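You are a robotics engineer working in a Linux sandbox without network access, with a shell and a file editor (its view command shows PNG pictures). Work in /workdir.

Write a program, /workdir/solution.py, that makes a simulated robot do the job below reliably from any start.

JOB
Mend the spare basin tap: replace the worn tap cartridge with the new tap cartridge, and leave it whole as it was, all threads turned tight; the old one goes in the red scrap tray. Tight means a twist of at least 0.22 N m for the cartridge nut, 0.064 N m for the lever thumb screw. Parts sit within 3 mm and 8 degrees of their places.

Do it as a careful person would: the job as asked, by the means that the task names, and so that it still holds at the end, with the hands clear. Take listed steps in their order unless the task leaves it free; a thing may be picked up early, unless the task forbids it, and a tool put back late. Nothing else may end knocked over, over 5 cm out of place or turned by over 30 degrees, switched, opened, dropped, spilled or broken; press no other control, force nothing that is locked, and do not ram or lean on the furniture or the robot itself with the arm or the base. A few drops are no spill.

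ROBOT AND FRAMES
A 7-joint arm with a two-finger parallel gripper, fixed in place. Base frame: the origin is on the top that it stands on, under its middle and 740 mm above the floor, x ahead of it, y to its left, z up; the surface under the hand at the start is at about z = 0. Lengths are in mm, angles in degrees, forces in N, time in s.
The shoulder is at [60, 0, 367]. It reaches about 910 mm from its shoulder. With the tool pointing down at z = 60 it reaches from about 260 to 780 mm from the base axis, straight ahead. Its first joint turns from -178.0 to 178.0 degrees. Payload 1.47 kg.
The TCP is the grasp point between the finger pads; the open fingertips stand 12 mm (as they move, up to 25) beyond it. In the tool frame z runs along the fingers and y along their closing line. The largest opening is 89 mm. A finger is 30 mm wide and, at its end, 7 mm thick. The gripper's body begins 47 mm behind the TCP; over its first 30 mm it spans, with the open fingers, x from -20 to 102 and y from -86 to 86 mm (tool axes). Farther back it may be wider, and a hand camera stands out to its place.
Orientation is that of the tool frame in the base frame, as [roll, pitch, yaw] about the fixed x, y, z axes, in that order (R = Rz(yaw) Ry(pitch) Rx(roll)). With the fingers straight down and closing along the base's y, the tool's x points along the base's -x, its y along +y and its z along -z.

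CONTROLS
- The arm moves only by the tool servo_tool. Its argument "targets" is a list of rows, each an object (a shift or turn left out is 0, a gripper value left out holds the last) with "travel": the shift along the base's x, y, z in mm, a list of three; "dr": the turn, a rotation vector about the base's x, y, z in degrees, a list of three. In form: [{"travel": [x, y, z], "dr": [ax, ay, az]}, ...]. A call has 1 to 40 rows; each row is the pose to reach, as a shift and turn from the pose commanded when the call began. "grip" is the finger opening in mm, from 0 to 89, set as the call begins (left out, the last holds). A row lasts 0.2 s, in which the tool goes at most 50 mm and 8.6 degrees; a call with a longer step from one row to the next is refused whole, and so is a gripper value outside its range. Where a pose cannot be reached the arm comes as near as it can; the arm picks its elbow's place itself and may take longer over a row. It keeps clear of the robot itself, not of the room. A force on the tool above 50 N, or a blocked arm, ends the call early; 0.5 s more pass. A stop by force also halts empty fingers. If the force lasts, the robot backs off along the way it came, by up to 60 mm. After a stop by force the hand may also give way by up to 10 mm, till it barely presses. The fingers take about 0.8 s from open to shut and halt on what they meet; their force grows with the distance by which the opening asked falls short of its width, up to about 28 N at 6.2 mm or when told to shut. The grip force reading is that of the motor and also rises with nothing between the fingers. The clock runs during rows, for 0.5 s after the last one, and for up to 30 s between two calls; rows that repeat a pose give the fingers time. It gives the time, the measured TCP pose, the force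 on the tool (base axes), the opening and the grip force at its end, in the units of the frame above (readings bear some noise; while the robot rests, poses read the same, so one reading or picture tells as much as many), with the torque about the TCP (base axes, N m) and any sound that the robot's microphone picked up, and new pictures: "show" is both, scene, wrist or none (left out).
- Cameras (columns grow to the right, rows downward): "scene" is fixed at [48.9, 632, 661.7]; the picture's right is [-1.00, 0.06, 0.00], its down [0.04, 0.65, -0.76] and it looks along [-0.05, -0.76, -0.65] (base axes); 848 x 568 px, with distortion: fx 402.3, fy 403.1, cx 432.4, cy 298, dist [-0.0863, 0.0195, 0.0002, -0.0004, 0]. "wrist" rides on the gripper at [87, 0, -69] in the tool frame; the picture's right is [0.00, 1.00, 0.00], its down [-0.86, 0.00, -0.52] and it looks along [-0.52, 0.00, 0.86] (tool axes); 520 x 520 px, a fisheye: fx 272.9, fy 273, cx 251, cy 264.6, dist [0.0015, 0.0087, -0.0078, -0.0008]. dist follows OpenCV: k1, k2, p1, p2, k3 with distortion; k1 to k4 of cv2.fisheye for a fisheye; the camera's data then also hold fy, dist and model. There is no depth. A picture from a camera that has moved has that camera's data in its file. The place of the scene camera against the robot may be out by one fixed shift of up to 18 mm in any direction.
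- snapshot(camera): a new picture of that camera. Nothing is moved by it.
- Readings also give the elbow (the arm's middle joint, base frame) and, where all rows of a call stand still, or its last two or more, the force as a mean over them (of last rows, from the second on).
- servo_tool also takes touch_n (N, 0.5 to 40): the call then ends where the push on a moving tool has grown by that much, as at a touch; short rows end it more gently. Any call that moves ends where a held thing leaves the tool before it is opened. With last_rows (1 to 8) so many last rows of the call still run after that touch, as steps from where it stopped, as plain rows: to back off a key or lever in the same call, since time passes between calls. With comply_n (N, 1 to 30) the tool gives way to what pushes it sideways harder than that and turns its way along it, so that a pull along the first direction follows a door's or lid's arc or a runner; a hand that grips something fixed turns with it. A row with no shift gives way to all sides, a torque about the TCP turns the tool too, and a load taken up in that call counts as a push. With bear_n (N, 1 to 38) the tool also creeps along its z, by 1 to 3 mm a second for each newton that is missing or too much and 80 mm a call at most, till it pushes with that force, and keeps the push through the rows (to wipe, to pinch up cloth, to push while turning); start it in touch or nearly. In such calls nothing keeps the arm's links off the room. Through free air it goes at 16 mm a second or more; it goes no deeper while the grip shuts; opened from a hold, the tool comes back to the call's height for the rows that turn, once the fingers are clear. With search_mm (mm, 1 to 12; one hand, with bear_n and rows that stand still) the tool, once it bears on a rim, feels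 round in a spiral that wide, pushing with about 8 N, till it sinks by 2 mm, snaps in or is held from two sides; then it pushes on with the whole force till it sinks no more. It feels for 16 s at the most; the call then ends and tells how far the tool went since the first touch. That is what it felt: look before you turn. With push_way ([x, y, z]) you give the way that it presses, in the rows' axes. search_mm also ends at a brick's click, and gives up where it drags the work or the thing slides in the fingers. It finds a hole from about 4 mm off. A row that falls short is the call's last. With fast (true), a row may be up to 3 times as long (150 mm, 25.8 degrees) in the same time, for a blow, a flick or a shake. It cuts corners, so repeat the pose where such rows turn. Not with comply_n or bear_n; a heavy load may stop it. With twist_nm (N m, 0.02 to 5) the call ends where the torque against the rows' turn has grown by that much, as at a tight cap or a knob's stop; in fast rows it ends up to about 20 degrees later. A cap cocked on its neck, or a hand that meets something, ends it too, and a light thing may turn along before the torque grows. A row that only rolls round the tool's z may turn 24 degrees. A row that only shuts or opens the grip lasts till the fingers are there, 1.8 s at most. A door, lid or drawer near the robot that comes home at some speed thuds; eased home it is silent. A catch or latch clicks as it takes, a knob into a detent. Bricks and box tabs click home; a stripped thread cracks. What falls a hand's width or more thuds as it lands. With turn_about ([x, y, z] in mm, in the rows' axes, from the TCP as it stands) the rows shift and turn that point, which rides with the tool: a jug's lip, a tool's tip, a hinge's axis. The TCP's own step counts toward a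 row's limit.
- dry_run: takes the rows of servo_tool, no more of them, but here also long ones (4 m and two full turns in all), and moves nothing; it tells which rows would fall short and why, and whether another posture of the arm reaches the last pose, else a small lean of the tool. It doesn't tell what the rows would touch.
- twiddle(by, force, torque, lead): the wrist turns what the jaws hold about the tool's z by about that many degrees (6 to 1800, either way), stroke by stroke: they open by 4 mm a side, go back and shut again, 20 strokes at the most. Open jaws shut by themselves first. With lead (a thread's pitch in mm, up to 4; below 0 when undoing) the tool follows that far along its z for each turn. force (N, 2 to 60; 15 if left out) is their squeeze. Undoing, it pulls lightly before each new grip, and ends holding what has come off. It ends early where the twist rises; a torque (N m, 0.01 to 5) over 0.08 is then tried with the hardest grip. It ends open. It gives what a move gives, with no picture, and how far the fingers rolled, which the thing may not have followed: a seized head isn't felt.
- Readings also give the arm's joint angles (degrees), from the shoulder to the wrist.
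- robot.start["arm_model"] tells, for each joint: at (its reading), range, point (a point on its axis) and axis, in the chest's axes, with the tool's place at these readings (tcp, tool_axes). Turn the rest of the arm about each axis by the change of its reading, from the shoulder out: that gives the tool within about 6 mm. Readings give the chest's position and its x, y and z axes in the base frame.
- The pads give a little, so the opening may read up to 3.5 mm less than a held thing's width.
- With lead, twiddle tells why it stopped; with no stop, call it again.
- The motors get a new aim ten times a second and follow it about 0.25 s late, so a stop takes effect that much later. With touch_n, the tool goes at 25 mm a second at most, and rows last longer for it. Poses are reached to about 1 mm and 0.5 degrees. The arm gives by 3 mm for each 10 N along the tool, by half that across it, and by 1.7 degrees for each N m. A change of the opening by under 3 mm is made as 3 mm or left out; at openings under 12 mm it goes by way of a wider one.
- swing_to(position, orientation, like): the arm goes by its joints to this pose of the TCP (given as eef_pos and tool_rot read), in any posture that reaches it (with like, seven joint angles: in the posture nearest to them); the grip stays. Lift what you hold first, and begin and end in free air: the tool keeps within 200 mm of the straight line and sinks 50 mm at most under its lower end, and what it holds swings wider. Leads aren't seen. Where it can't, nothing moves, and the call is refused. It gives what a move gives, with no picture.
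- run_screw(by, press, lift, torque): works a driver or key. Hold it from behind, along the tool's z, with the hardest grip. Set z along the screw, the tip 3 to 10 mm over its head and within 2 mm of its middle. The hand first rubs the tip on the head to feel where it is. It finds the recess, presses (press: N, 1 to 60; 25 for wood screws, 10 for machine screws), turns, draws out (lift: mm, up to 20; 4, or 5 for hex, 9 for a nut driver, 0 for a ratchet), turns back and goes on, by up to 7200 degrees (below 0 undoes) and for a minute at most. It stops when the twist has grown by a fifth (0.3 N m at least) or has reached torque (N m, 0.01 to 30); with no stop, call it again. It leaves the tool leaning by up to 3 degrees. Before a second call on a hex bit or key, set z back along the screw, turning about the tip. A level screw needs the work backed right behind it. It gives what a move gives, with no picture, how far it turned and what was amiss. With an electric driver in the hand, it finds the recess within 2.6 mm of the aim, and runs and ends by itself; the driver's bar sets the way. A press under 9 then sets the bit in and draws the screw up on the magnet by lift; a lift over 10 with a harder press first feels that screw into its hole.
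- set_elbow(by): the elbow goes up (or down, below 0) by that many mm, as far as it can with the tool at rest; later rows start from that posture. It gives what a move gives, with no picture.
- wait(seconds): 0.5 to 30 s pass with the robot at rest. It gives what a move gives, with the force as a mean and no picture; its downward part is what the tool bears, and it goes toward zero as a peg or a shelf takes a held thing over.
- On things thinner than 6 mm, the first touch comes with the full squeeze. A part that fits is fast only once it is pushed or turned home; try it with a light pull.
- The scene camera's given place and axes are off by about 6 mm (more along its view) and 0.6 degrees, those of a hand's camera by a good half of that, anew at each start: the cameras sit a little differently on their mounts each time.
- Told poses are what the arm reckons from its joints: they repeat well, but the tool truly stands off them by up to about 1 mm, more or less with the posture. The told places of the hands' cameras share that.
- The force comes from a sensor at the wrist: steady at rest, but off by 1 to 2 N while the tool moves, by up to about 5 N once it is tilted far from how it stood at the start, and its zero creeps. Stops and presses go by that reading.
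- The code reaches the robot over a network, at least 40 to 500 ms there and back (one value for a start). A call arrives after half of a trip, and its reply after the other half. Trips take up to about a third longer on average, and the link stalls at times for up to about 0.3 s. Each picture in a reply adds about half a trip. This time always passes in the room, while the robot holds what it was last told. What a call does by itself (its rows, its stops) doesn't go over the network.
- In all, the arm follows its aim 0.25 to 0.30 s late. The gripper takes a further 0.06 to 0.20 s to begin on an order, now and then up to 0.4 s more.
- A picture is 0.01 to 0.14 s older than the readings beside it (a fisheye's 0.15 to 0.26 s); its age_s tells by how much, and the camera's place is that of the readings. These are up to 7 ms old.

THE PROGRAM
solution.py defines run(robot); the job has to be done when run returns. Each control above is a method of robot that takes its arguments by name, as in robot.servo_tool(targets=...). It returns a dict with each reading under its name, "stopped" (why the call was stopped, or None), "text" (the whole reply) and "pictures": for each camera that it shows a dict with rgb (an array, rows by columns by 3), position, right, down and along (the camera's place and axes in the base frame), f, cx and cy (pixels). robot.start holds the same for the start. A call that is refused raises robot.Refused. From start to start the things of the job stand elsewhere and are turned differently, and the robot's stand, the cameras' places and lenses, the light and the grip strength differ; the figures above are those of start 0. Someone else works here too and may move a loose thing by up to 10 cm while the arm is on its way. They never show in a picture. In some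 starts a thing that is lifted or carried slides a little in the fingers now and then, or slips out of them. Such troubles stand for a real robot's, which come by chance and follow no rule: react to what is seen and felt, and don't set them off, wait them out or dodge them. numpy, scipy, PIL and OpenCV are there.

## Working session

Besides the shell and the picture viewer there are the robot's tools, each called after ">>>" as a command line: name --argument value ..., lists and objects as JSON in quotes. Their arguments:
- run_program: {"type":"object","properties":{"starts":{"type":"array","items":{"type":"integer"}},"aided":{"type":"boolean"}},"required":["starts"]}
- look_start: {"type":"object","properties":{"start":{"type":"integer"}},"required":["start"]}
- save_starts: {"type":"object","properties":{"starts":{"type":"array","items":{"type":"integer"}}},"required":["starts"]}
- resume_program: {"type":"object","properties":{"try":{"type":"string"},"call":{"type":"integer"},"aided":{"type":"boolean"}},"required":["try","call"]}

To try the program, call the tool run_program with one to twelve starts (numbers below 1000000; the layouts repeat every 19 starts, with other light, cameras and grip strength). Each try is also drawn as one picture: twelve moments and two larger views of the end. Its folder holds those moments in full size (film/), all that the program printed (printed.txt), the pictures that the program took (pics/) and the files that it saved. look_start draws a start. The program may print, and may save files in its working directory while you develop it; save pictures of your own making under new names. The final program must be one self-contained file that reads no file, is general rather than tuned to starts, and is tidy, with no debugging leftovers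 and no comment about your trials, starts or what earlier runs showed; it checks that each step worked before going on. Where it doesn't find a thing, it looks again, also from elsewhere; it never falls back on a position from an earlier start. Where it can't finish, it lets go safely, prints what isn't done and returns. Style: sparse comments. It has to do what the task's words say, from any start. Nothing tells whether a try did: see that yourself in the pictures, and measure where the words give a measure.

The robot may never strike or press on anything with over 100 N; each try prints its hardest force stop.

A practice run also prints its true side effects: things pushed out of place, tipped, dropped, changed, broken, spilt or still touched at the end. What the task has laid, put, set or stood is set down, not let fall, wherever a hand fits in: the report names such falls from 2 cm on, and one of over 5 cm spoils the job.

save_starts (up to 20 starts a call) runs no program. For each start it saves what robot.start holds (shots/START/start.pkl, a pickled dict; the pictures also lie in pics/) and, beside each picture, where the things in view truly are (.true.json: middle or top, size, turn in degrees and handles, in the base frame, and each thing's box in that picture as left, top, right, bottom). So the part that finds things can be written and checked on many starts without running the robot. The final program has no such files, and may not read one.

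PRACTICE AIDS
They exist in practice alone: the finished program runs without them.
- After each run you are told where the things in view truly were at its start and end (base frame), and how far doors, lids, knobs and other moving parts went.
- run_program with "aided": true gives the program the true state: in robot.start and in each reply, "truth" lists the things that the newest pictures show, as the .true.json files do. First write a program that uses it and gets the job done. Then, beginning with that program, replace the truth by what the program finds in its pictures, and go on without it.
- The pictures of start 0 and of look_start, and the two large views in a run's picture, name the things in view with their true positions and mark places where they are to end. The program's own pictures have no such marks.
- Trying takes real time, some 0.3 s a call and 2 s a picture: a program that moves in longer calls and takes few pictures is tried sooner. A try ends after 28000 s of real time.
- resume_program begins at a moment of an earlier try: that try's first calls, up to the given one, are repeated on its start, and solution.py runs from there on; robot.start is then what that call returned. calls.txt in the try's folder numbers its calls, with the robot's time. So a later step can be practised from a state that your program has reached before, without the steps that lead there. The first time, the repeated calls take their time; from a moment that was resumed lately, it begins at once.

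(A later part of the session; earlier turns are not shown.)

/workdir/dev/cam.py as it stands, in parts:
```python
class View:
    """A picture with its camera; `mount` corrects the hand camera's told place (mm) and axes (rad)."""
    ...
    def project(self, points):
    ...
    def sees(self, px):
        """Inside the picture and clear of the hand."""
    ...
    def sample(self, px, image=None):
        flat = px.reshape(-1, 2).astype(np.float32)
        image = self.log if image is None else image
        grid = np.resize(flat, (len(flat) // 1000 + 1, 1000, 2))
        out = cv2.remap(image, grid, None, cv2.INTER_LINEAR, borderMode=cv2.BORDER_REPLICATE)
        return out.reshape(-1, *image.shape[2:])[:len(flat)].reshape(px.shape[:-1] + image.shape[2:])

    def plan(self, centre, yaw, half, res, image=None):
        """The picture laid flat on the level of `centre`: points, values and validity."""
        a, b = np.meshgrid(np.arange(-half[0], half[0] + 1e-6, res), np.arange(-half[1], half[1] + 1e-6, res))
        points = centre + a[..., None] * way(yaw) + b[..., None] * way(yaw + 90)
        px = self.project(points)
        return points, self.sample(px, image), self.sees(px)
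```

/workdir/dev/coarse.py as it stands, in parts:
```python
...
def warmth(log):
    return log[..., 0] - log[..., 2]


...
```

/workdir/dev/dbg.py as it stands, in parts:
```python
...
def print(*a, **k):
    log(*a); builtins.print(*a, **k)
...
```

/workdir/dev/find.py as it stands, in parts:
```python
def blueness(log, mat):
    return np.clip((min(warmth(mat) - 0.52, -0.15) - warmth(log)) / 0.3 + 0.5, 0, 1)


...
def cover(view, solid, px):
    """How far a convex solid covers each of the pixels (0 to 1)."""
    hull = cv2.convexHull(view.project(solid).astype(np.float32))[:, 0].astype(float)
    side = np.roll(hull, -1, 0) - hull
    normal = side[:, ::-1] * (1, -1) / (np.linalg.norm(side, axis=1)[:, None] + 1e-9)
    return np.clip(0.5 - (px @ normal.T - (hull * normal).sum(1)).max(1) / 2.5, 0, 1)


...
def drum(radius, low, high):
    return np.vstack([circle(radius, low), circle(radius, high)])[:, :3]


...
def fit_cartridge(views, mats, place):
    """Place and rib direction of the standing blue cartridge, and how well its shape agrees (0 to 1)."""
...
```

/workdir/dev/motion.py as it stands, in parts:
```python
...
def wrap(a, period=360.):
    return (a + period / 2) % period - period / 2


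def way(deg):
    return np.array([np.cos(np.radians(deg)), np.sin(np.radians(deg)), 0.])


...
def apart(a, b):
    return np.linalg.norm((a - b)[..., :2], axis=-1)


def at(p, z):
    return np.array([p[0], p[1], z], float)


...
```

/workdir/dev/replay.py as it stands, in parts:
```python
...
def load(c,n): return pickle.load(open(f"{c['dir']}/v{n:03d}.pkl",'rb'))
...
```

```bash
cd /workdir; sed -n '225,480p' runs/019_start73/log.txt | grep -v "fit_plate\|look_from\| look \|dry_run" | cut -c1-250 | sed 's/np.float64//g; s/array//g' | head -120; grep " look " runs/019_start73/log.txt | grep -o "new c \[[^;]*" | uniq
```

```text
#182 travel<take_cartridge<fit {'grip': 28} t293.9 p[568.7, 331.1, 220.0] r[-179.9, 0.3, -15.0] F[-0.6, -0.3, -0.4] M[0.02, -0.08, 0.0] op28.0/0.0 j7 61.4  
#183 view_from<take_cartridge<fit  t295.1 p[568.8, 330.3, 140.0] r[-180.0, 0.0, -14.8] F[-0.1, -0.1, 0.0] M[-0.01, -0.03, 0.0] op28.0/0.0 j7 64.3  
#185 view_from<take_cartridge<fit  t297.8 p[568.6, 330.8, 139.8] r[179.9, -0.1, 45.1] F[-0.3, -0.2, 0.0] M[0.02, -0.07, 0.01] op28.0/0.0 j7 10.1  
#187 view_from<take_cartridge<fit  t300.4 p[569.7, 330.8, 139.8] r[179.9, 0.0, 105.3] F[-0.6, -0.1, -0.3] M[0.01, -0.1, 0.01] op28.0/0.1 j7 -45.8  
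   = fit_cartridge (([567.45, 331.64,  12.  ]), (157.46557747945027), (0.6820319135482658))
   == take_cartridge [] False cpu 2.3
   = fit_pose ((15.8), '[568.09 336.16   9.11] tilt 1 axis -149 x -2.3')
   = fit_pose ((1.4), '[553.46 232.02  28.88] tilt 113 axis 96 x -95.4')
   = fit_pose ((15.8), '[568.12 336.24   8.96] tilt 1 axis -148 x -1.8')
   = fit_pose ((2.2), '[642.22 300.3   13.81] tilt 83 axis 143 x 72.2')
   = fit_pose ((15.9), '[567.42 331.75  10.35] tilt 0 axis 0 x -3.5')
   = quality 0.18369135321776237
   = fit_pose ((7.3), '[566.44 332.33  54.6 ] tilt 176 axis -49 x 122.3')
   = quality 0.18369135321776237
   == inspect ['new cartridge'] ((0.18369135321776237), '[567.42 331.75  12.  ] tilt 0 axis 0 x 0.0') cpu 3.7
   = fit_pose ((16.2), '[568.09 331.83  10.15] tilt 0 axis -180 x 1.0')
   = quality 0.18651357782585554
   = fit_pose ((9.2), '[567.58 331.59  51.36] tilt 179 axis 69 x 107.8')
   = quality 0.18651357782585554
   == inspect ['new cartridge'] ((0.18651357782585554), '[567.81 331.83  12.  ] tilt 0 axis 0 x -179.5') cpu 3.9
   = fit_pose ((2.1), '[565.37 336.24  18.19] tilt 104 axis -37 x 134.1')
   = quality 0.02790879524769963
   = fit_pose ((2.1), '[564.13 337.26  18.86] tilt 107 axis -36 x 130.3')
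   == inspect ['new cartridge'] (0.0, '[565.37 336.24  33.61] tilt 104 axis -37 x 134.1') cpu 3.8
   = fit_pose ((5.9), '[549.49 236.99   6.79] tilt 3 axis -84 x 9.5')
   = quality 0.06709862357781216
   = fit_pose ((4.0), '[562.25 230.89  11.94] tilt 23 axis 157 x 175.5')
   == inspect ['new cartridge'] (0.0, '[549.66 235.33  12.  ] tilt 0 axis 0 x -84.0') cpu 4.3
   == search ['new cartridge'] [567.81 331.83  12.  ] tilt 0 axis 0 x -179.5 cpu 21.2
   == recover ['new cartridge'] None cpu 21.2
#229 travel<take_cartridge<fit {'grip': 28} t412.8 p[569.1, 331.1, 220.2] r[179.9, 0.1, -15.1] F[-0.1, -0.3, 0.1] M[0.02, -0.03, 0.0] op28.3/0.0 j7 63.5  
#230 view_from<take_cartridge<fit  t414.0 p[569.2, 330.9, 139.5] r[179.9, 0.1, -15.0] F[-0.2, 0.0, 0.2] M[-0.01, -0.04, 0.01] op28.3/0.0 j7 66.3  
#232 view_from<take_cartridge<fit  t416.7 p[569.4, 330.9, 140.3] r[179.9, 0.0, 44.9] F[-0.1, 0.0, 0.2] M[-0.01, -0.04, 0.01] op28.3/0.1 j7 11.5  
#234 view_from<take_cartridge<fit  t419.3 p[569.1, 331.2, 140.0] r[179.9, -0.1, 105.1] F[-0.2, 0.1, -0.1] M[-0.03, -0.05, 0.01] op28.3/0.1 j7 -44.6  
   = fit_cartridge (([567.65, 331.76,  12.  ]), (158.60087720622698), (0.6909071868558869))
   == take_cartridge [] False cpu 2.5
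   = fit_pose ((15.2), '[568.01 335.69   9.66] tilt 1 axis -120 x -2.5')
   = fit_pose ((1.3), '[553.66 231.32  29.35] tilt 111 axis 90 x -90.5')
   = fit_pose ((15.3), '[568.34 335.96   9.31] tilt 2 axis -135 x -3.0')
   = fit_pose ((2.1), '[641.45 304.36  10.34] tilt 74 axis 150 x 121.0')
   = fit_pose ((15.5), '[568.14 331.44   9.15] tilt 1 axis 135 x -15.5')
   = quality 0.1779498287604539
   = fit_pose ((7.5), '[567.37 332.96  52.73] tilt 177 axis -74 x 109.1')
   = quality 0.1779498287604539
   == inspect ['new cartridge'] ((0.1779498287604539), '[567.86 331.73  12.  ] tilt 0 axis 0 x 134.5') cpu 4.1
   = fit_pose ((16.3), '[568.37 332.13   9.7 ] tilt 1 axis -145 x -18.5')
   = quality 0.18748991261683057
   = fit_pose ((7.4), '[566.93 332.69  55.3 ] tilt 176 axis -35 x 118.6')
   = quality 0.18748991261683057
   == inspect ['new cartridge'] ((0.18748991261683057), '[567.97 331.85  12.  ] tilt 0 axis 0 x -144.8') cpu 3.7
   = fit_pose ((1.6), '[607.05 295.72   3.46] tilt 84 axis 128 x 171.6')
   = quality 0.01979766094721904
   = fit_pose ((2.5), '[562.62 332.95  22.99] tilt 112 axis -30 x 143.7')
   = quality 0.03232892411299052
   == inspect ['new cartridge'] ((0.03232892411299052), '[562.62 332.95  42.08] tilt 112 axis -30 x 143.7') cpu 3.7
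   = fit_pose ((5.7), '[547.94 236.92   5.86] tilt 5 axis -62 x 5.0')
   = quality 0.06502384259415711
   = fit_pose ((4.1), '[539.79 234.22  12.99] tilt 20 axis 10 x -8.2')
   == inspect ['new cartridge'] (0.0, '[549.21 234.53  12.  ] tilt 0 axis 0 x -61.8') cpu 3.8
   == search ['new cartridge'] [567.97 331.85  12.  ] tilt 0 axis 0 x -144.8 cpu 20.6
#274 pick<recover<fit  t526.0 p[552.8, 260.6, 260.0] r[179.8, -0.1, 145.2] F[0.4, -0.2, 0.0] M[0.02, 0.06, 0.0] op88.9/0.1 j7 -87.6  
   == grips ['new cartridge'] [(([567.97, 331.85,  59.  ]), (224.81090017987006), 0, 0, 25.0), (([567.97, 331.85,  59.  ]), (554.81090017987), 0, 0, 25.0), (([567.97, 331.85,  59.  ]), (254.81090017987006)
#276 travel<pick<recover {'grip': 43.0} t535.0 p[567.2, 331.9, 259.7] r[-179.9, 0.1, 44.9] F[-0.4, -0.5, -0.1] M[0.06, -0.06, 0.02] op43.0/0.1 j7 8.8  
#277 lower_and_clasp<pick<recover  t536.6 p[566.8, 332.1, 103.4] r[-179.9, 0.2, 45.0] F[0.0, -0.3, -0.2] M[0.03, -0.03, 0.01] op43.0/0.1 j7 13.8  
#278 touch<lower_and_clasp<pick {'touch_n': 4} t539.1 p[567.2, 331.8, 58.8] r[-179.9, 0.1, 45.0] F[-0.3, -0.3, -0.1] M[0.03, -0.05, 0.0] op43.0/0.1 j7 15.3  
#279 clasp<lower_and_clasp<pick {'grip': 0} t540.3 p[567.1, 331.8, 58.7] r[-179.9, 0.1, 45.0] F[-0.1, -0.4, 0.3] M[0.04, -0.04, 0.0] op28.0/28.4 j7 15.3  
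#280 lift<pick<recover {'touch_n': 14} t542.4 p[567.1, 331.7, 78.4] r[-179.9, 0.1, 45.0] F[-0.3, 0.0, -0.8] M[-0.01, -0.05, 0.01] op28.0/27.9 j7 14.7  
#281 lift<pick<recover  t544.2 p[567.0, 331.5, 219.9] r[-179.9, 0.1, 45.0] F[0.0, -0.3, -0.6] M[0.03, -0.01, 0.01] op28.0/28.0 j7 10.1  
#282 park<recover<fit  t545.7 p[566.4, 331.7, 279.4] r[-179.9, 0.1, 45.0] F[-0.1, -0.3, -0.2] M[0.05, -0.03, 0.01] op28.0/28.2 j7 7.7  
   == free_places ['new cartridge'] [(([485.44, 280.19,  59.  ]), (224.81090017987006)), (([649.45, -47.99,  59.  ]), (194.81090017987006))] cpu 0.2
#284 travel<park<recover  t547.5 p[484.2, 280.0, 280.0] r[-179.9, 0.2, 45.0] F[-0.1, -0.3, -0.5] M[0.02, -0.02, 0.02] op28.0/28.1 j7 5.9  
#285 put_down<park<recover  t549.1 p[484.5, 280.2, 118.4] r[-179.9, 0.1, 45.0] F[-0.3, -0.3, -0.4] M[0.03, -0.04, 0.0] op28.0/27.8 j7 17.6  
#286 touch<put_down<park {'touch_n': 3} t551.7 p[484.8, 280.1, 74.6] r[-179.9, 0.1, 45.0] F[-0.1, -0.2, -0.3] M[0.0, -0.04, 0.0] op28.0/28.1 j7 20.9  
#287 touch<put_down<park {'touch_n': 2} t554.1 p[485.1, 280.0, 58.5] r[-179.9, 0.1, 45.0] F[0.0, -0.1, 0.5] M[0.04, -0.04, 0.02] op28.0/27.6 j7 21.9 stopped in row 9: touch 
#288 release<put_down<park {'grip': 46.0} t555.5 p[485.1, 280.0, 58.5] r[-179.9, 0.1, 45.0] F[0.0, -0.3, 0.3] M[0.04, -0.02, 0.02] op45.5/0.0 j7 21.9  
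#289 put_down<park<recover  t556.9 p[484.3, 279.7, 113.6] r[-180.0, 0.0, 44.9] F[-0.1, -0.3, 0.1] M[0.04, -0.03, 0.02] op45.5/0.1 j7 18.0  
   == put_down [] [485.1 280.   12. ] tilt 0 axis 90 x -144.8 cpu 0.0
   = fit_pose ((17.3), '[487.43 280.33   9.4 ] tilt 0 axis -180 x -1.3')
   = fit_pose ((2.8), '[557.76 251.3   27.58] tilt 98 axis -134 x 11.7')
   = fit_pose ((17.3), '[487.45 280.22   9.7 ] tilt 0 axis 0 x 15.0')
   = fit_pose ((17.3), '[487.32 280.65   9.15] tilt 0 axis 0 x -1.8')
   = fit_pose ((17.2), '[488.8 277.8   9.3] tilt 0 axis 180 x 1.8')
   = quality 0.19812106856168388
   = fit_pose ((17.4), '[488.63 277.63   9.72] tilt 0 axis 151 x 82.3')
   = quality 0.19984715174785833
   == inspect ['new cartridge'] ((0.19984715174785833), '[488.42 277.75  12.  ] tilt 0 axis 0 x 151.0') cpu 3.8
   = fit_pose ((17.2), '[488.45 277.72   9.5 ] tilt 0 axis 0 x -15.4')
   = quality 0.1973302383895539
   = fit_pose ((17.2), '[488.54 277.26   9.42] tilt 0 axis 101 x -48.9')
   = quality 0.19928847139911432
   == inspect ['new cartridge'] ((0.19928847139911432), '[488.5  277.47  12.  ] tilt 0 axis 0 x 100.8') cpu 3.9
   = fit_pose ((16.8), '[488.43 277.83  10.3 ] tilt 0 axis 0 x 15.5')
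   = quality 0.1933097373363098
   = fit_pose ((17.0), '[488.49 277.84   9.97] tilt 0 axis 145 x 125.4')
   = quality 0.19622784328028992
   == inspect ['new cartridge'] ((0.19622784328028992), '[488.43 277.88  12.  ] tilt 0 axis 0 x 145.1') cpu 4.1
   = fit_pose ((6.1), '[541.36 226.11   7.47] tilt 7 axis 21 x -7.5')
   = quality 0.06998541983456531
   = fit_pose ((6.1), '[558.4  222.12   9.32] tilt 11 axis 148 x 120.4')
   == inspect ['new cartridge'] (0.0, '[553.09 225.42  12.  ] tilt 0 axis 0 x 148.1') cpu 3.9
   == search ['new cartridge'] [488.42 277.75  12.  ] tilt 0 axis 0 x 151.0 cpu 20.9
   == recover ['new cartridge'] None cpu 47.1
#330 travel<take_cartridge<fit {'grip': 28} t666.9 p[491.8, 277.6, 219.8] r[179.8, 0.1, -15.1] F[-0.4, -0.4, -0.1] M[0.04, -0.09, 0.02] op27.6/0.1 j7 64.8  
#331 view_from<take_cartridge<fit  t668.2 p[491.4, 278.0, 139.9] r[179.9, -0.3, -15.1] F[-0.3, -0.3, 0.1] M[0.03, -0.06, 0.01] op27.6/0.1 j7 72.0  
#333 view_from<take_cartridge<fit  t670.8 p[491.8, 278.4, 139.8] r[179.9, -0.2, 44.9] F[-0.3, -0.2, -0.1] M[0.02, -0.06, 0.01] op27.6/0.2 j7 17.9  
#335 view_from<take_cartridge<fit  t673.5 p[492.1, 277.6, 139.5] r[179.8, 0.0, 105.0] F[-0.2, -0.2, 0.2] M[0.02, -0.06, 0.0] op27.6/0.1 j7 -36.8  
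   = fit_cartridge (([488.23, 277.9 ,  12.  ]), (164.8678860496015), (0.8970109725310984))
#337 view_from<take_cartridge<fit  t681.5 p[487.9, 278.7, 132.4] r[179.9, 0.1, -50.9] F[-0.3, -0.3, 0.0] M[0.03, -0.06, 0.02] op27.6/0.0 j7 103.8  
#338 view_from<take_cartridge<fit  t683.8 p[487.2, 277.8, 130.5] r[179.9, 0.1, -105.1] F[-0.3, -0.2, 0.0] M[0.02, -0.07, 0.0] op27.6/0.0 j7 152.4  
   = fit_cartridge (([487.84, 277.85,  12.  ]), (154.2472444454096), (0.9612395079933089))
#340 take_cartridge<fit  t685.7 p[488.7, 278.9, 130.0] r[179.9, 0.1, -105.1] F[-0.3, -0.1, 0.2] M[0.0, -0.07, 0.02] op27.6/0.0 j7 152.4  
#341 lower_and_clasp<take_cartridge<fit  t686.5 p[488.7, 278.6, 125.6] r[179.9, 0.1, -105.0] F[-0.4, -0.1, 0.1] M[0.0, -0.08, 0.01] op27.6/0.1 j7 152.6  
#342 touch<lower_and_clasp<take_cartridge {'touch_n': 4} t689.0 p[488.8, 278.7, 81.1] r[179.9, 0.1, -105.1] F[-0.3, -0.2, 0.2] M[0.0, -0.06, 0.01] op27.6/0.1 j7 155.0  
#343 clasp<lower_and_clasp<take_cartridge {'grip': 0} t690.2 p[488.5, 278.6, 80.8] r[179.9, 0.1, -105.1] F[-0.3, -0.3, 0.5] M[0.0, -0.02, 0.02] op10.1/28.3 j7 155.0  
#344 release<take_cartridge<fit {'grip': 28} t691.3 p[488.5, 278.6, 80.8] r[179.9, 0.1, -105.1] F[-0.2, -0.2, 0.2] M[0.01, -0.04, 0.01] op28.0/0.1 j7 155.0  
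#345 take_cartridge<fit  t696.0 p[488.6, 278.6, 80.7] r[180.0, -0.1, 53.5] F[-0.1, -0.2, 0.1] M[-0.01, -0.03, 0.01] op28.0/0.0 j7 15.2  
#346 take_cartridge<fit  t699.7 p[488.3, 278.6, 80.6] r[-179.9, -0.3, 164.8] F[-0.3, -0.3, 0.1] M[0.03, -0.06, 0.01] op28.0/0.1 j7 -90.8  
#347 lower_and_clasp<take_cartridge<fit  t700.5 p[488.7, 278.5, 80.9] r[179.9, -0.2, 164.7] F[-0.3, -0.2, 0.0] M[0.02, -0.06, 0.02] op28.0/0.0 j7 -90.6  
#348 touch<lower_and_clasp<take_cartridge {'touch_n': 4} t701.4 p[488.7, 278.5, 80.9] r[179.9, -0.2, 164.7] F[0.0, -0.2, 0.1] M[0.02, -0.02, 0.01] op28.0/0.0 j7 -90.6  
#349 clasp<lower_and_clasp<take_cartridge {'grip': 0} t702.7 p[488.7, 278.5, 80.8] r[179.9, -0.2, 164.7] F[-0.1, -0.4, 0.1] M[0.03, -0.04, 0.02] op10.1/27.4 j7 -90.6  
new c [565,334,45] y-112 t0
new c [485,280,45] y-110 t0
new c [605,84,184] y134 t0
new c [605,84,128] y134 t0
new c [605,83,127] y134 t0
```

```bash
cd /workdir; cat > dev/t19.py <<'E'
exec(open('/workdir/dev/replay.py').read())
c=dict(dir='/workdir/runs/019_start73'); ims=[]
for n in (184,186,188):
    d=load(c,n); v=View(d['pic'],d['mount']); b=load(c,8)['truth']['tap repair board']
    _,log,ok=v.plan(at(b['centre'],12),b['yaw'],(400,140),8); mat=np.median(log[ok],0)
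    ims.append(np.vstack([v.rgb.astype(np.uint8),cv2.cvtColor((255*blueness(v.log,mat)).astype(np.uint8),cv2.COLOR_GRAY2RGB)]))
cv2.imwrite('/workdir/pics/b73.png',np.hstack(ims)[...,::-1])
print(load(c,8)['truth'].get('red scrap tray'))
for n in (5,8,10,12,14,16):
    for k,t in load(c,n)['truth'].items():
        if 'tray' in k: print(k,t)
E
python3 dev/t19.py
```

```text
Traceback (most recent call last):
  File "/workdir/dev/t19.py", line 4, in <module>
    d=load(c,n); v=View(d['pic'],d['mount']); b=load(c,8)['truth']['tap repair board']
                                                ~~~~^^^^^
  File "<string>", line 29, in load
FileNotFoundError: [Errno 2] No such file or directory: '/workdir/runs/019_start73/v008.pkl'
```

View /workdir/pics/b73.png

```text
The path /workdir/pics/b73.png does not exist. Please provide a valid path.
```

```bash
cd /workdir; cat > dev/t19.py <<'E'
exec(open('/workdir/dev/replay.py').read())
c=dict(dir='/workdir/runs/019_start73'); ims=[]
files=sorted(int(f.split('/v')[-1][:-4]) for f in glob.glob(c['dir']+'/v*.pkl'))
T={}
for n in files[:6]: T.update(load(c,n)['truth'])
for n in (184,186,188):
    d=load(c,n); v=View(d['pic'],d['mount']); b=T['tap repair board']
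    _,log,ok=v.plan(at(b['centre'],12),b['yaw'],(400,140),8); mat=np.median(log[ok],0)
    ims.append(np.vstack([v.rgb.astype(np.uint8),cv2.cvtColor((255*blueness(v.log,mat)).astype(np.uint8),cv2.COLOR_GRAY2RGB)]))
cv2.imwrite('/workdir/pics/b73.png',np.hstack(ims)[...,::-1])
for k,t in T.items():
    if 'tray' in k: print(k,t)
E
python3 dev/t19.py
```

```text
red scrap tray inside {'name': 'red scrap tray inside', 'top': [353.0, 283.0, 16.0], 'size': [100.0, 80.0], 'yaw': 135.0}
red scrap tray {'name': 'red scrap tray', 'centre': [353.0, 283.0, 23.0], 'size': [110.0, 90.0, 22.0], 'yaw': 135.0, 'tilt': 0, 'foot_top_z': [12.0, 34.0]}
```

View /workdir/pics/b73.png

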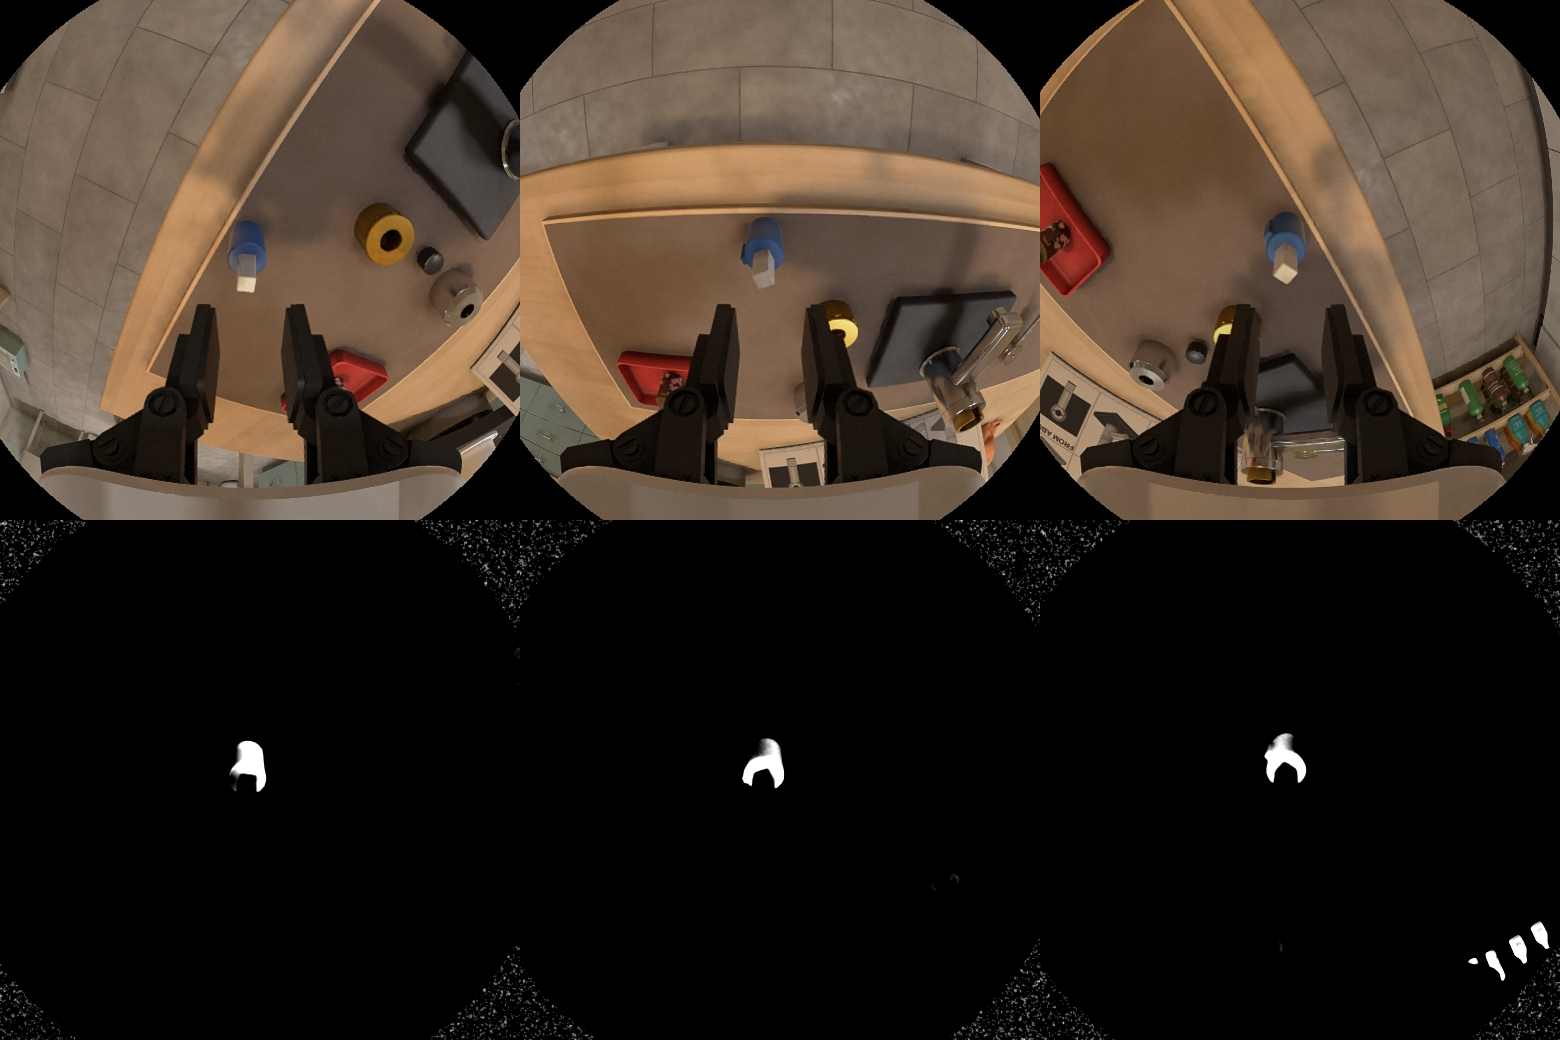

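```bash
cd /workdir; cat > dev/t20.py <<'E'
exec(open('/workdir/dev/replay.py').read())
for d in sorted(glob.glob('/workdir/runs/01[4679]_*')):
    c=dict(dir=d); files=sorted(int(f.split('/v')[-1][:-4]) for f in glob.glob(d+'/v*.pkl')); T={}
    if not files: continue
    for n in files[:6]: T.update(load(c,n)['truth'])
    b=T.get('tap repair board')
    ns=[int(m.group(1)) for l in open(d+'/log.txt') for m in [re.match(r'#(\d+) look look<(view_from|take_cartridge)',l)] if m][:3]
    out=[]
    for n in ns:
        x=load(c,n); v=View(x['pic'],x['mount']); t=x['truth'].get('new tap cartridge')
        if not t or t['tilt']>5 or not b: continue
        _,log,ok=v.plan(at(b['centre'],12),b['yaw'],(400,140),8); mat=np.median(log[ok],0)
        place=at(t['centre'],12)
        X,Y,w,h=cv2.boundingRect(v.project(drum(26,0,45)+place).astype(np.float32)); px=np.mgrid[X:X+w,Y:Y+h].reshape(2,-1).T.astype(float); px=px[v.sees(px)]
        W=warmth(v.sample(px))
        ins=cover(v,drum(10,3,38)+place,px)>0.99; stem=cover(v,drum(9,38,67)+place,px)>0.01; stem_in=cover(v,drum(4,42,65)+place,px)>0.99; outs=(cover(v,drum(19,0,40)+place,px)<0.01)&~stem
        out.append('mat %.2f in %s out %s stem %s'%(warmth(mat),np.percentile(W[ins&~stem],[10,50,90]),np.percentile(W[outs],[3,50]),np.percentile(W[stem_in],[5,50])))
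    print(d[-11:],' | '.join(out[1:2] or out))
E
python3 dev/t20.py
```

```text
014_start19 
014_start20 
014_start21 
014_start22 
014_start23 
014_start24 
014_start26 
014_start27 
014_start28 
014_start35 
014_start36 
014_start37 
016_start38 
016_start39 
016_start40 
016_start41 
016_start42 
016_start43 
016_start44 
016_start45 
016_start46 
016_start47 
016_start48 
016_start49 
017_start50 
017_start51 
017_start52 
017_start53 
017_start54 
017_start55 
017_start56 
017_start57 
017_start58 
017_start59 
017_start60 
017_start61 
019_start62 mat 0.50 in [-0.61 -0.45 -0.3 ] out [0.34 0.48] stem [-0.25  0.22]
019_start63 mat 0.46 in [-0.62 -0.49 -0.3 ] out [0.33 0.45] stem [-0.02  0.2 ]
019_start64 mat 0.43 in [-0.71 -0.62 -0.45] out [0.26 0.42] stem [0.11 0.13]
019_start65 mat 0.28 in [-0.81 -0.61 -0.32] out [0.21 0.33] stem [0.06 0.14]
019_start66 mat 0.44 in [-0.61 -0.51 -0.39] out [0.29 0.44] stem [0.15 0.16]
019_start67 mat 0.49 in [-0.61 -0.47 -0.24] out [0.24 0.47] stem [0.12 0.17]
019_start68 mat 0.49 in [-0.6  -0.39 -0.25] out [0.27 0.45] stem [0.14 0.21]
019_start69 mat 0.43 in [-0.63 -0.46 -0.29] out [0.17 0.41] stem [0.04 0.13]
019_start70 mat 0.44 in [-0.67 -0.55 -0.41] out [0.24 0.44] stem [0.13 0.17]
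019_start71 mat 0.35 in [-0.75 -0.57 -0.37] out [0.18 0.36] stem [0.03 0.08]
019_start72 mat 0.30 in [-0.77 -0.62 -0.5 ] out [0.03 0.28] stem [-0.13 -0.04]
019_start73 mat 0.45 in [-0.66 -0.24  0.02] out [0.32 0.51] stem [0.2 0.4]
```

```bash
cd /workdir; grep -h "look.*take_cartridge" runs/016_start38/log.txt | cut -c1-100; sed -i "s/look look<(view_from|take_cartridge)/look (look<)?(view_from|take_cartridge|fit)/; s/out\[1:2\] or out/out[:3]/" dev/t20.py; sed -i "s/'mat %.2f in %s out %s stem %s'%(warmth(mat),np.percentile(W\[ins&~stem\],\[10,50,90\]),np.percentile(W\[outs\],\[3,50\]),np.percentile(W\[stem_in\],\[5,50\]))/'%.2f in90 %.2f out3 %.2f st %.2f'%(warmth(mat),np.percentile(W[ins\&~stem],90),np.percentile(W[outs],3),np.percentile(W[stem_in],50))/" dev/t20.py; python3 dev/t20.py
```

```text
#171 <lambda><look_from<take_cartridge  t308.8 p[571.1, 102.5, 220.1] r[-180.0, -0.1, 45.3] F[0.5, -
014_start19 
014_start20 
014_start21 
014_start22 
014_start23 
014_start24 
014_start26 
014_start27 
014_start28 
014_start35 
014_start36 
014_start37 
016_start38 
016_start39 
016_start40 
016_start41 
016_start42 
016_start43 
016_start44 
016_start45 
016_start46 
016_start47 
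016_start48 
016_start49 
017_start50 
017_start51 
017_start52 
017_start53 
017_start54 
017_start55 
017_start56 
017_start57 
017_start58 
017_start59 
017_start60 
017_start61 
019_start62 0.48 in90 -0.44 out3 0.35 st 0.18 | 0.50 in90 -0.30 out3 0.34 st 0.22 | 0.51 in90 -0.18 out3 0.34 st 0.25
019_start63 0.44 in90 -0.53 out3 0.34 st 0.19 | 0.46 in90 -0.30 out3 0.33 st 0.20 | 0.46 in90 -0.09 out3 0.34 st 0.23
019_start64 0.43 in90 -0.64 out3 0.27 st 0.20 | 0.43 in90 -0.45 out3 0.26 st 0.13 | 0.41 in90 -0.22 out3 0.26 st 0.28
019_start65 0.27 in90 -0.69 out3 0.22 st 0.09 | 0.28 in90 -0.32 out3 0.21 st 0.14 | 0.35 in90 -0.31 out3 0.22 st 0.19
019_start66 0.47 in90 -0.51 out3 0.32 st 0.18 | 0.44 in90 -0.39 out3 0.29 st 0.16 | 0.44 in90 -0.12 out3 0.30 st 0.24
019_start67 0.37 in90 -0.30 out3 0.27 st 0.21 | 0.49 in90 -0.24 out3 0.24 st 0.17 | 0.44 in90 -0.22 out3 0.23 st 0.28
019_start68 0.48 in90 -0.44 out3 0.27 st 0.17 | 0.49 in90 -0.25 out3 0.27 st 0.21 | 0.48 in90 -0.19 out3 0.28 st 0.24
019_start69 0.39 in90 -0.45 out3 0.17 st 0.13 | 0.43 in90 -0.29 out3 0.17 st 0.13 | 0.43 in90 -0.34 out3 0.19 st 0.34
019_start70 0.38 in90 -0.23 out3 0.29 st 0.24 | 0.44 in90 -0.41 out3 0.24 st 0.17 | 0.43 in90 -0.28 out3 0.25 st 0.38
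019_start71 0.32 in90 -0.42 out3 0.18 st 0.12 | 0.35 in90 -0.37 out3 0.18 st 0.08 | 0.31 in90 -0.26 out3 -0.02 st 0.26
019_start72 0.29 in90 -0.56 out3 0.02 st 0.04 | 0.30 in90 -0.50 out3 0.03 st -0.04 | 0.29 in90 -0.48 out3 -0.15 st 0.03
019_start73 0.43 in90 -0.13 out3 0.34 st 0.27 | 0.45 in90 0.02 out3 0.32 st 0.40 | 0.61 in90 -0.05 out3 0.32 st 0.37
```

```bash
cd /workdir; ls runs/016_start38 | head -20 | tr '\n' ' '; grep -n -B6 "fit_cartridge" runs/016_start38/log.txt | cut -c1-110; python3 - <<'E'
import pickle,glob
for f in sorted(glob.glob('/workdir/runs/016_start38/v*.pkl'))[18:26]:
    d=pickle.load(open(f,'rb')); print(f[-8:],d['who'],d['p'],d['opening'])
E
```

```text
calls.txt film film.png log.txt pics printed.txt solution.py v003.pkl v006.pkl v009.pkl v011.pkl v013.pkl v015.pkl v017.pkl v036.pkl v076.pkl v079.pkl v091.pkl v094.pkl v106.pkl 217-#172 look <lambda><look<look_from new c [566,101,45] y-155 t0; c nut [408,166,25] y83 t0; dome [487,91,32]
218-#173 <lambda><travel<take_cartridge {'grip': 28} t312.5 p[568.9, 103.3, 219.8] r[180.0, 0.2, -45.1] F[0.6,
219-#174 <lambda><view_from<take_cartridge  t313.9 p[569.2, 102.9, 139.6] r[-180.0, 0.2, -44.9] F[0.1, -0.6, -
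220-#175 look <lambda><look<view_from new c [566,101,45] y-155 t0; dome [487,91,32] y135 t0; lever [735,-144,2
221-#176 <lambda><view_from<take_cartridge  t317.6 p[569.6, 102.9, 140.0] r[179.8, -0.1, 44.9] F[0.3, -0.6, -0
222-#177 look <lambda><look<view_from new c [566,101,45] y-155 t0; c nut [408,166,25] y83 t0; dome [487,91,32]
223:   = fit_cartridge (array([566.75, 101.2 ,  12.  ]), np.float64(116.01704715019267), np.float64(0.94876835
224-#178 <lambda><view_from<take_cartridge  t321.1 p[566.7, 102.0, 129.5] r[179.8, 0.0, 26.0] F[0.0, -0.4, -0.
225-#179 look <lambda><look<view_from new c [566,101,45] y-155 t0; c nut [408,166,25] y83 t0; dome [487,91,32]
226:   = fit_cartridge (array([566.77, 101.41,  12.  ]), np.float64(121.30066268140487), np.float64(0.93924319
v170.pkl <lambda><look<look_from [492.3 226.5 220.1] 27.9
v172.pkl <lambda><look<look_from [571.1 102.5 220.1] 27.9
v175.pkl <lambda><look<view_from [569.2 102.9 139.6] 27.9
v177.pkl <lambda><look<view_from [569.6 102.9 140. ] 27.9
v179.pkl <lambda><look<view_from [566.7 102.  129.5] 27.9
v192.pkl <lambda><look<over_tap [639.5 -23.7 220. ] 9.9
v206.pkl <lambda><look<sight [409.1 168.3  94.8] 59.2
v214.pkl <lambda><look<over_tap [639.5 -24.6 219.8] 41.9
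```

```bash
cd /workdir; cat > dev/t20.py <<'E'
exec(open('/workdir/dev/replay.py').read())
ALT={'A':lambda m:min(m-.52,-.15),'B':lambda m:m-.52,'C':lambda m:m-.45,'D':lambda m:m*.5-.3}
R={k:[] for k in ALT}
for d in sorted(glob.glob('/workdir/runs/01[679]_*')):
    c=dict(dir=d); files=sorted(int(f.split('/v')[-1][:-4]) for f in glob.glob(d+'/v*.pkl')); T={}
    for n in files[:6]: T.update(load(c,n)['truth'])
    b=T.get('tap repair board'); ns=[]
    for l in open(d+'/log.txt'):
        m=re.match(r'#(\d+) look \S*view_from',l)
        if m: ns.append(int(m.group(1)))
        if '= fit_cartridge' in l: break
    X=[load(c,n) for n in ns]
    if not X: continue
    t=X[-1]['truth'].get('new tap cartridge'); t0=X[0]['truth'].get('new tap cartridge')
    if not t or not t0 or t['tilt']>5 or not b or apart(np.array(t['centre']),np.array(t0['centre']))>2: continue
    V=[View(x['pic'],x['mount']) for x in X]; mats=[]
    for v in V:
        _,log,ok=v.plan(at(b['centre'],12),b['yaw'],(400,140),8); mats.append(np.median(log[ok],0))
    line=''
    for k,f in ALT.items():
        blueness=lambda log,mat: np.clip((f(warmth(mat))-warmth(log))/0.3+0.5,0,1)
        p,rib,match=fit_cartridge(V,mats,at(X[0]['p'],12))
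        e=(apart(p,np.array(t['centre'])),wrap(rib-t['yaw']+90),match); R[k].append(e); line+=' | %s %.1f %4.0f %.2f'%(k,*e)
    print(d[-7:],len(V),'%.2f'%warmth(mats[0]),line,flush=True)
for k in R: a=np.abs(R[k]); print(k,np.median(a,0),np.percentile(a,90,0),a[:,2].min())
E
timeout 570 python3 dev/t20.py
```

```text
start38 2 0.39  | A 0.8    1 0.95 | B 0.8    1 0.96 | C 0.8    3 0.96 | D 0.8    2 0.96
start39 2 0.48  | A 0.9    2 0.92 | B 0.9   -3 0.95 | C 1.0   -6 0.95 | D 0.9   -2 0.95
start40 2 0.38  | A 0.4   -1 0.95 | B 0.4   -1 0.95 | C 0.4   -4 0.95 | D 0.4   -2 0.96
start41 2 0.48  | A 2.9    2 0.89 | B 3.0    1 0.95 | C 3.1   -1 0.95 | D 3.0    2 0.94
start42 2 0.33  | A 2.7    1 0.91 | B 2.7    1 0.91 | C 2.8    2 0.95 | D 2.8    2 0.94
start43 2 0.40  | A 2.7   -6 0.90 | B 2.6   -3 0.94 | C 2.6   -0 0.96 | D 2.6   -3 0.94
start44 2 0.50  | A 2.5   -6 0.86 | B 2.7   -2 0.94 | C 2.7    0 0.94 | D 2.6   -3 0.93
start45 2 0.39  | A 0.4    0 0.94 | B 0.4    0 0.95 | C 0.4    0 0.95 | D 0.4    0 0.95
start46 2 0.49  | A 3.3    5 0.90 | B 3.3    3 0.92 | C 3.3    1 0.93 | D 3.3    3 0.93
start47 2 0.39  | A 2.0   -0 0.94 | B 2.0    0 0.95 | C 1.9    1 0.96 | D 2.0    0 0.96
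start48 2 0.42  | A 3.0   -4 0.85 | B 3.0   -4 0.92 | C 3.0   -4 0.94 | D 3.0   -4 0.91
start49 2 0.43  | A 3.3    4 0.91 | B 3.2    4 0.93 | C 3.2    3 0.94 | D 3.3    3 0.93
start50 2 0.43  | A 1.6   -3 0.95 | B 1.6   -1 0.96 | C 1.6   -1 0.96 | D 1.6   -1 0.96
start52 2 0.49  | A 1.9   -1 0.80 | B 1.9   -5 0.91 | C 1.9   -8 0.92 | D 1.9   -3 0.90
start53 2 0.38  | A 0.7   -2 0.95 | B 0.7   -2 0.95 | C 0.7   -1 0.96 | D 0.7   -2 0.96
start55 2 0.50  | A 2.3    2 0.85 | B 2.3   -0 0.95 | C 2.3   -3 0.96 | D 2.3    1 0.94
start56 2 0.37  | A 1.1  175 0.91 | B 1.2  163 0.92 | C 0.9   -2 0.95 | D 0.9   -2 0.93
start59 2 0.32  | A 4.0   -4 0.93 | B 4.0   -4 0.93 | C 3.9    9 0.92 | D 3.9    9 0.93
start61 2 0.37  | A 3.3   -1 0.92 | B 3.3   -1 0.93 | C 3.3   -1 0.94 | D 3.3   -1 0.94
start62 3 0.48  | A 4.0    0 0.80 | B 3.9   -1 0.93 | C 3.8   -1 0.95 | D 3.9   -1 0.91
start63 3 0.44  | A 3.9    1 0.79 | B 3.9    1 0.88 | C 3.9    1 0.92 | D 3.9    1 0.88
start64 3 0.43  | A 3.4    0 0.88 | B 3.4    0 0.91 | C 3.4    0 0.94 | D 3.4    0 0.92
start65 3 0.27  | A 0.9   -1 0.91 | B 0.9   -1 0.91 | C 0.9   -1 0.94 | D 0.9   -1 0.94
start66 3 0.47  | A 2.5   -6 0.83 | B 2.5   -6 0.90 | C 2.6   -6 0.92 | D 2.5   -6 0.90
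start67 3 0.37  | A 1.8    1 0.77 | B 1.8    1 0.84 | C 1.8    1 0.89 | D 1.8    1 0.85
start68 3 0.48  | A 1.6   -0 0.87 | B 1.6   -1 0.92 | C 1.6   -1 0.92 | D 1.6   -1 0.91
start69 3 0.39  | A 2.5    3 0.95 | B 2.5    3 0.96 | C 2.6    4 0.96 | D 2.5    3 0.96
start70 3 0.38  | A 1.6    2 0.88 | B 1.6    2 0.91 | C 1.6    2 0.94 | D 1.6    2 0.92
start71 3 0.32  | A 2.5   -3 0.89 | B 2.5   -3 0.89 | C 2.5   -2 0.93 | D 2.5   -2 0.92
start72 3 0.29  | A 3.6   -0 0.93 | B 3.6   -0 0.93 | C 3.6    0 0.92 | D 3.6    0 0.91
start73 3 0.43  | A 3.4   -0 0.68 | B 3.3    6 0.84 | C 3.4    6 0.90 | D 3.3    5 0.82
A [2.49 1.59 0.9 ] [3.62 5.82 0.95] 0.6820323640772454
B [2.5  1.44 0.93] [3.62 4.62 0.95] 0.8391015303960749
C [2.56 1.46 0.94] [3.61 5.98 0.96] 0.8875604643185196
D [2.52 2.02 0.93] [3.61 4.22 0.96] 0.823491184351414
```

```bash
cd /workdir; cat > dev/t21.py <<'E'
exec(open('/workdir/dev/replay.py').read())
for d in sorted(glob.glob('/workdir/runs/01[69]_*')):
    c=dict(dir=d); files=sorted(int(f.split('/v')[-1][:-4]) for f in glob.glob(d+'/v*.pkl')); T={}
    for n in files[:6]: T.update(load(c,n)['truth'])
    b=T['tap repair board']; axis=at(T['tap dome']['centre'],22); mid=axis+25*way(b['yaw']-90); out=[]; mount=load(c,files[7])['mount']
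    for n in files[1:6]:
        v=View(load(c,n)['pic'],mount)
        _,log,ok=v.plan(at(b['centre'],12),b['yaw'],(400,140),8); mat=np.median(log[ok],0)
        _,log,ok=v.plan(mid,b['yaw'],(80,60),3)
        out.append('%.2f: %.2f %.2f'%(warmth(mat),*np.percentile(warmth(log[ok]),[5,50])))
    print(d[-7:],' | '.join(out))
E
timeout 570 python3 dev/t21.py
```

```text
start38 0.36: -0.01 0.15 | 0.30: -0.02 0.12 | 0.35: -0.00 0.11 | 0.39: 0.02 0.15 | 0.35: -0.01 0.12
start39 0.41: 0.08 0.22 | 0.37: 0.06 0.20 | 0.40: 0.08 0.20 | 0.43: 0.02 0.22 | 0.38: 0.07 0.20
start40 0.34: -0.04 0.14 | 0.26: -0.03 0.09 | 0.32: -0.03 0.10 | 0.35: -0.01 0.13 | 0.31: -0.05 0.10
start41 0.48: 0.09 0.27 | 0.41: 0.06 0.23 | 0.46: 0.09 0.23 | 0.50: 0.06 0.26 | 0.45: 0.08 0.23
start42 0.37: -0.03 0.16 | 0.31: -0.03 0.12 | 0.35: -0.02 0.12 | 0.39: 0.00 0.13 | 0.34: -0.03 0.12
start43 0.41: 0.05 0.21 | 0.35: 0.04 0.17 | 0.40: 0.05 0.17 | 0.43: 0.03 0.21 | 0.38: 0.04 0.17
start44 0.47: 0.06 0.25 | 0.40: 0.03 0.21 | 0.44: 0.08 0.20 | 0.48: 0.00 0.24 | 0.44: 0.07 0.21
start45 0.40: 0.03 0.18 | 0.37: -0.00 0.15 | 0.38: 0.03 0.15 | 0.40: -0.02 0.18 | 0.38: 0.02 0.16
start46 0.48: 0.08 0.27 | 0.45: 0.08 0.23 | 0.46: 0.09 0.23 | 0.49: 0.00 0.26 | 0.46: 0.08 0.24
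start47 0.40: 0.02 0.20 | 0.35: 0.01 0.16 | 0.40: 0.01 0.15 | 0.42: 0.02 0.18 | 0.39: 0.01 0.15
start48 0.51: 0.07 0.29 | 0.45: 0.04 0.24 | 0.47: 0.08 0.24 | 0.51: 0.03 0.24 | 0.47: 0.06 0.24
start49 0.37: 0.03 0.16 | 0.33: 0.03 0.13 | 0.35: 0.04 0.13 | 0.39: 0.01 0.14 | 0.34: 0.03 0.13
start62 0.48: 0.11 0.26 | 0.42: 0.08 0.23 | 0.45: 0.11 0.22 | 0.49: 0.03 0.25 | 0.45: 0.10 0.22
start63 0.43: 0.11 0.22 | 0.38: 0.07 0.20 | 0.42: 0.11 0.19 | 0.45: 0.01 0.20 | 0.41: 0.10 0.20
start64 0.41: 0.03 0.20 | 0.36: 0.01 0.16 | 0.38: 0.03 0.16 | 0.42: 0.01 0.18 | 0.36: 0.02 0.16
start65 0.32: -0.02 0.10 | 0.26: -0.01 0.08 | 0.31: -0.02 0.07 | 0.32: 0.00 0.09 | 0.30: -0.02 0.07
start66 0.44: 0.06 0.23 | 0.39: 0.07 0.19 | 0.42: 0.07 0.19 | 0.45: 0.00 0.20 | 0.42: 0.06 0.19
start67 0.47: 0.03 0.25 | 0.42: 0.01 0.20 | 0.46: 0.02 0.18 | 0.48: 0.01 0.21 | 0.46: -0.00 0.20
start68 0.44: 0.05 0.23 | 0.39: 0.04 0.19 | 0.42: 0.05 0.20 | 0.46: 0.05 0.22 | 0.42: 0.04 0.20
start69 0.39: -0.03 0.20 | 0.38: -0.07 0.16 | 0.38: -0.04 0.14 | 0.41: 0.00 0.18 | 0.40: -0.06 0.14
start70 0.42: 0.04 0.21 | 0.36: 0.03 0.17 | 0.41: 0.04 0.16 | 0.44: 0.03 0.20 | 0.40: 0.03 0.16
start71 0.35: -0.01 0.14 | 0.31: -0.01 0.10 | 0.33: -0.01 0.10 | 0.36: 0.00 0.12 | 0.32: -0.02 0.11
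start72 0.27: -0.14 0.07 | 0.23: -0.15 0.02 | 0.26: -0.14 -0.00 | 0.29: -0.07 0.03 | 0.26: -0.16 0.02
start73 0.47: 0.07 0.26 | 0.41: 0.05 0.22 | 0.46: 0.08 0.23 | 0.48: 0.02 0.25 | 0.44: 0.07 0.22
```

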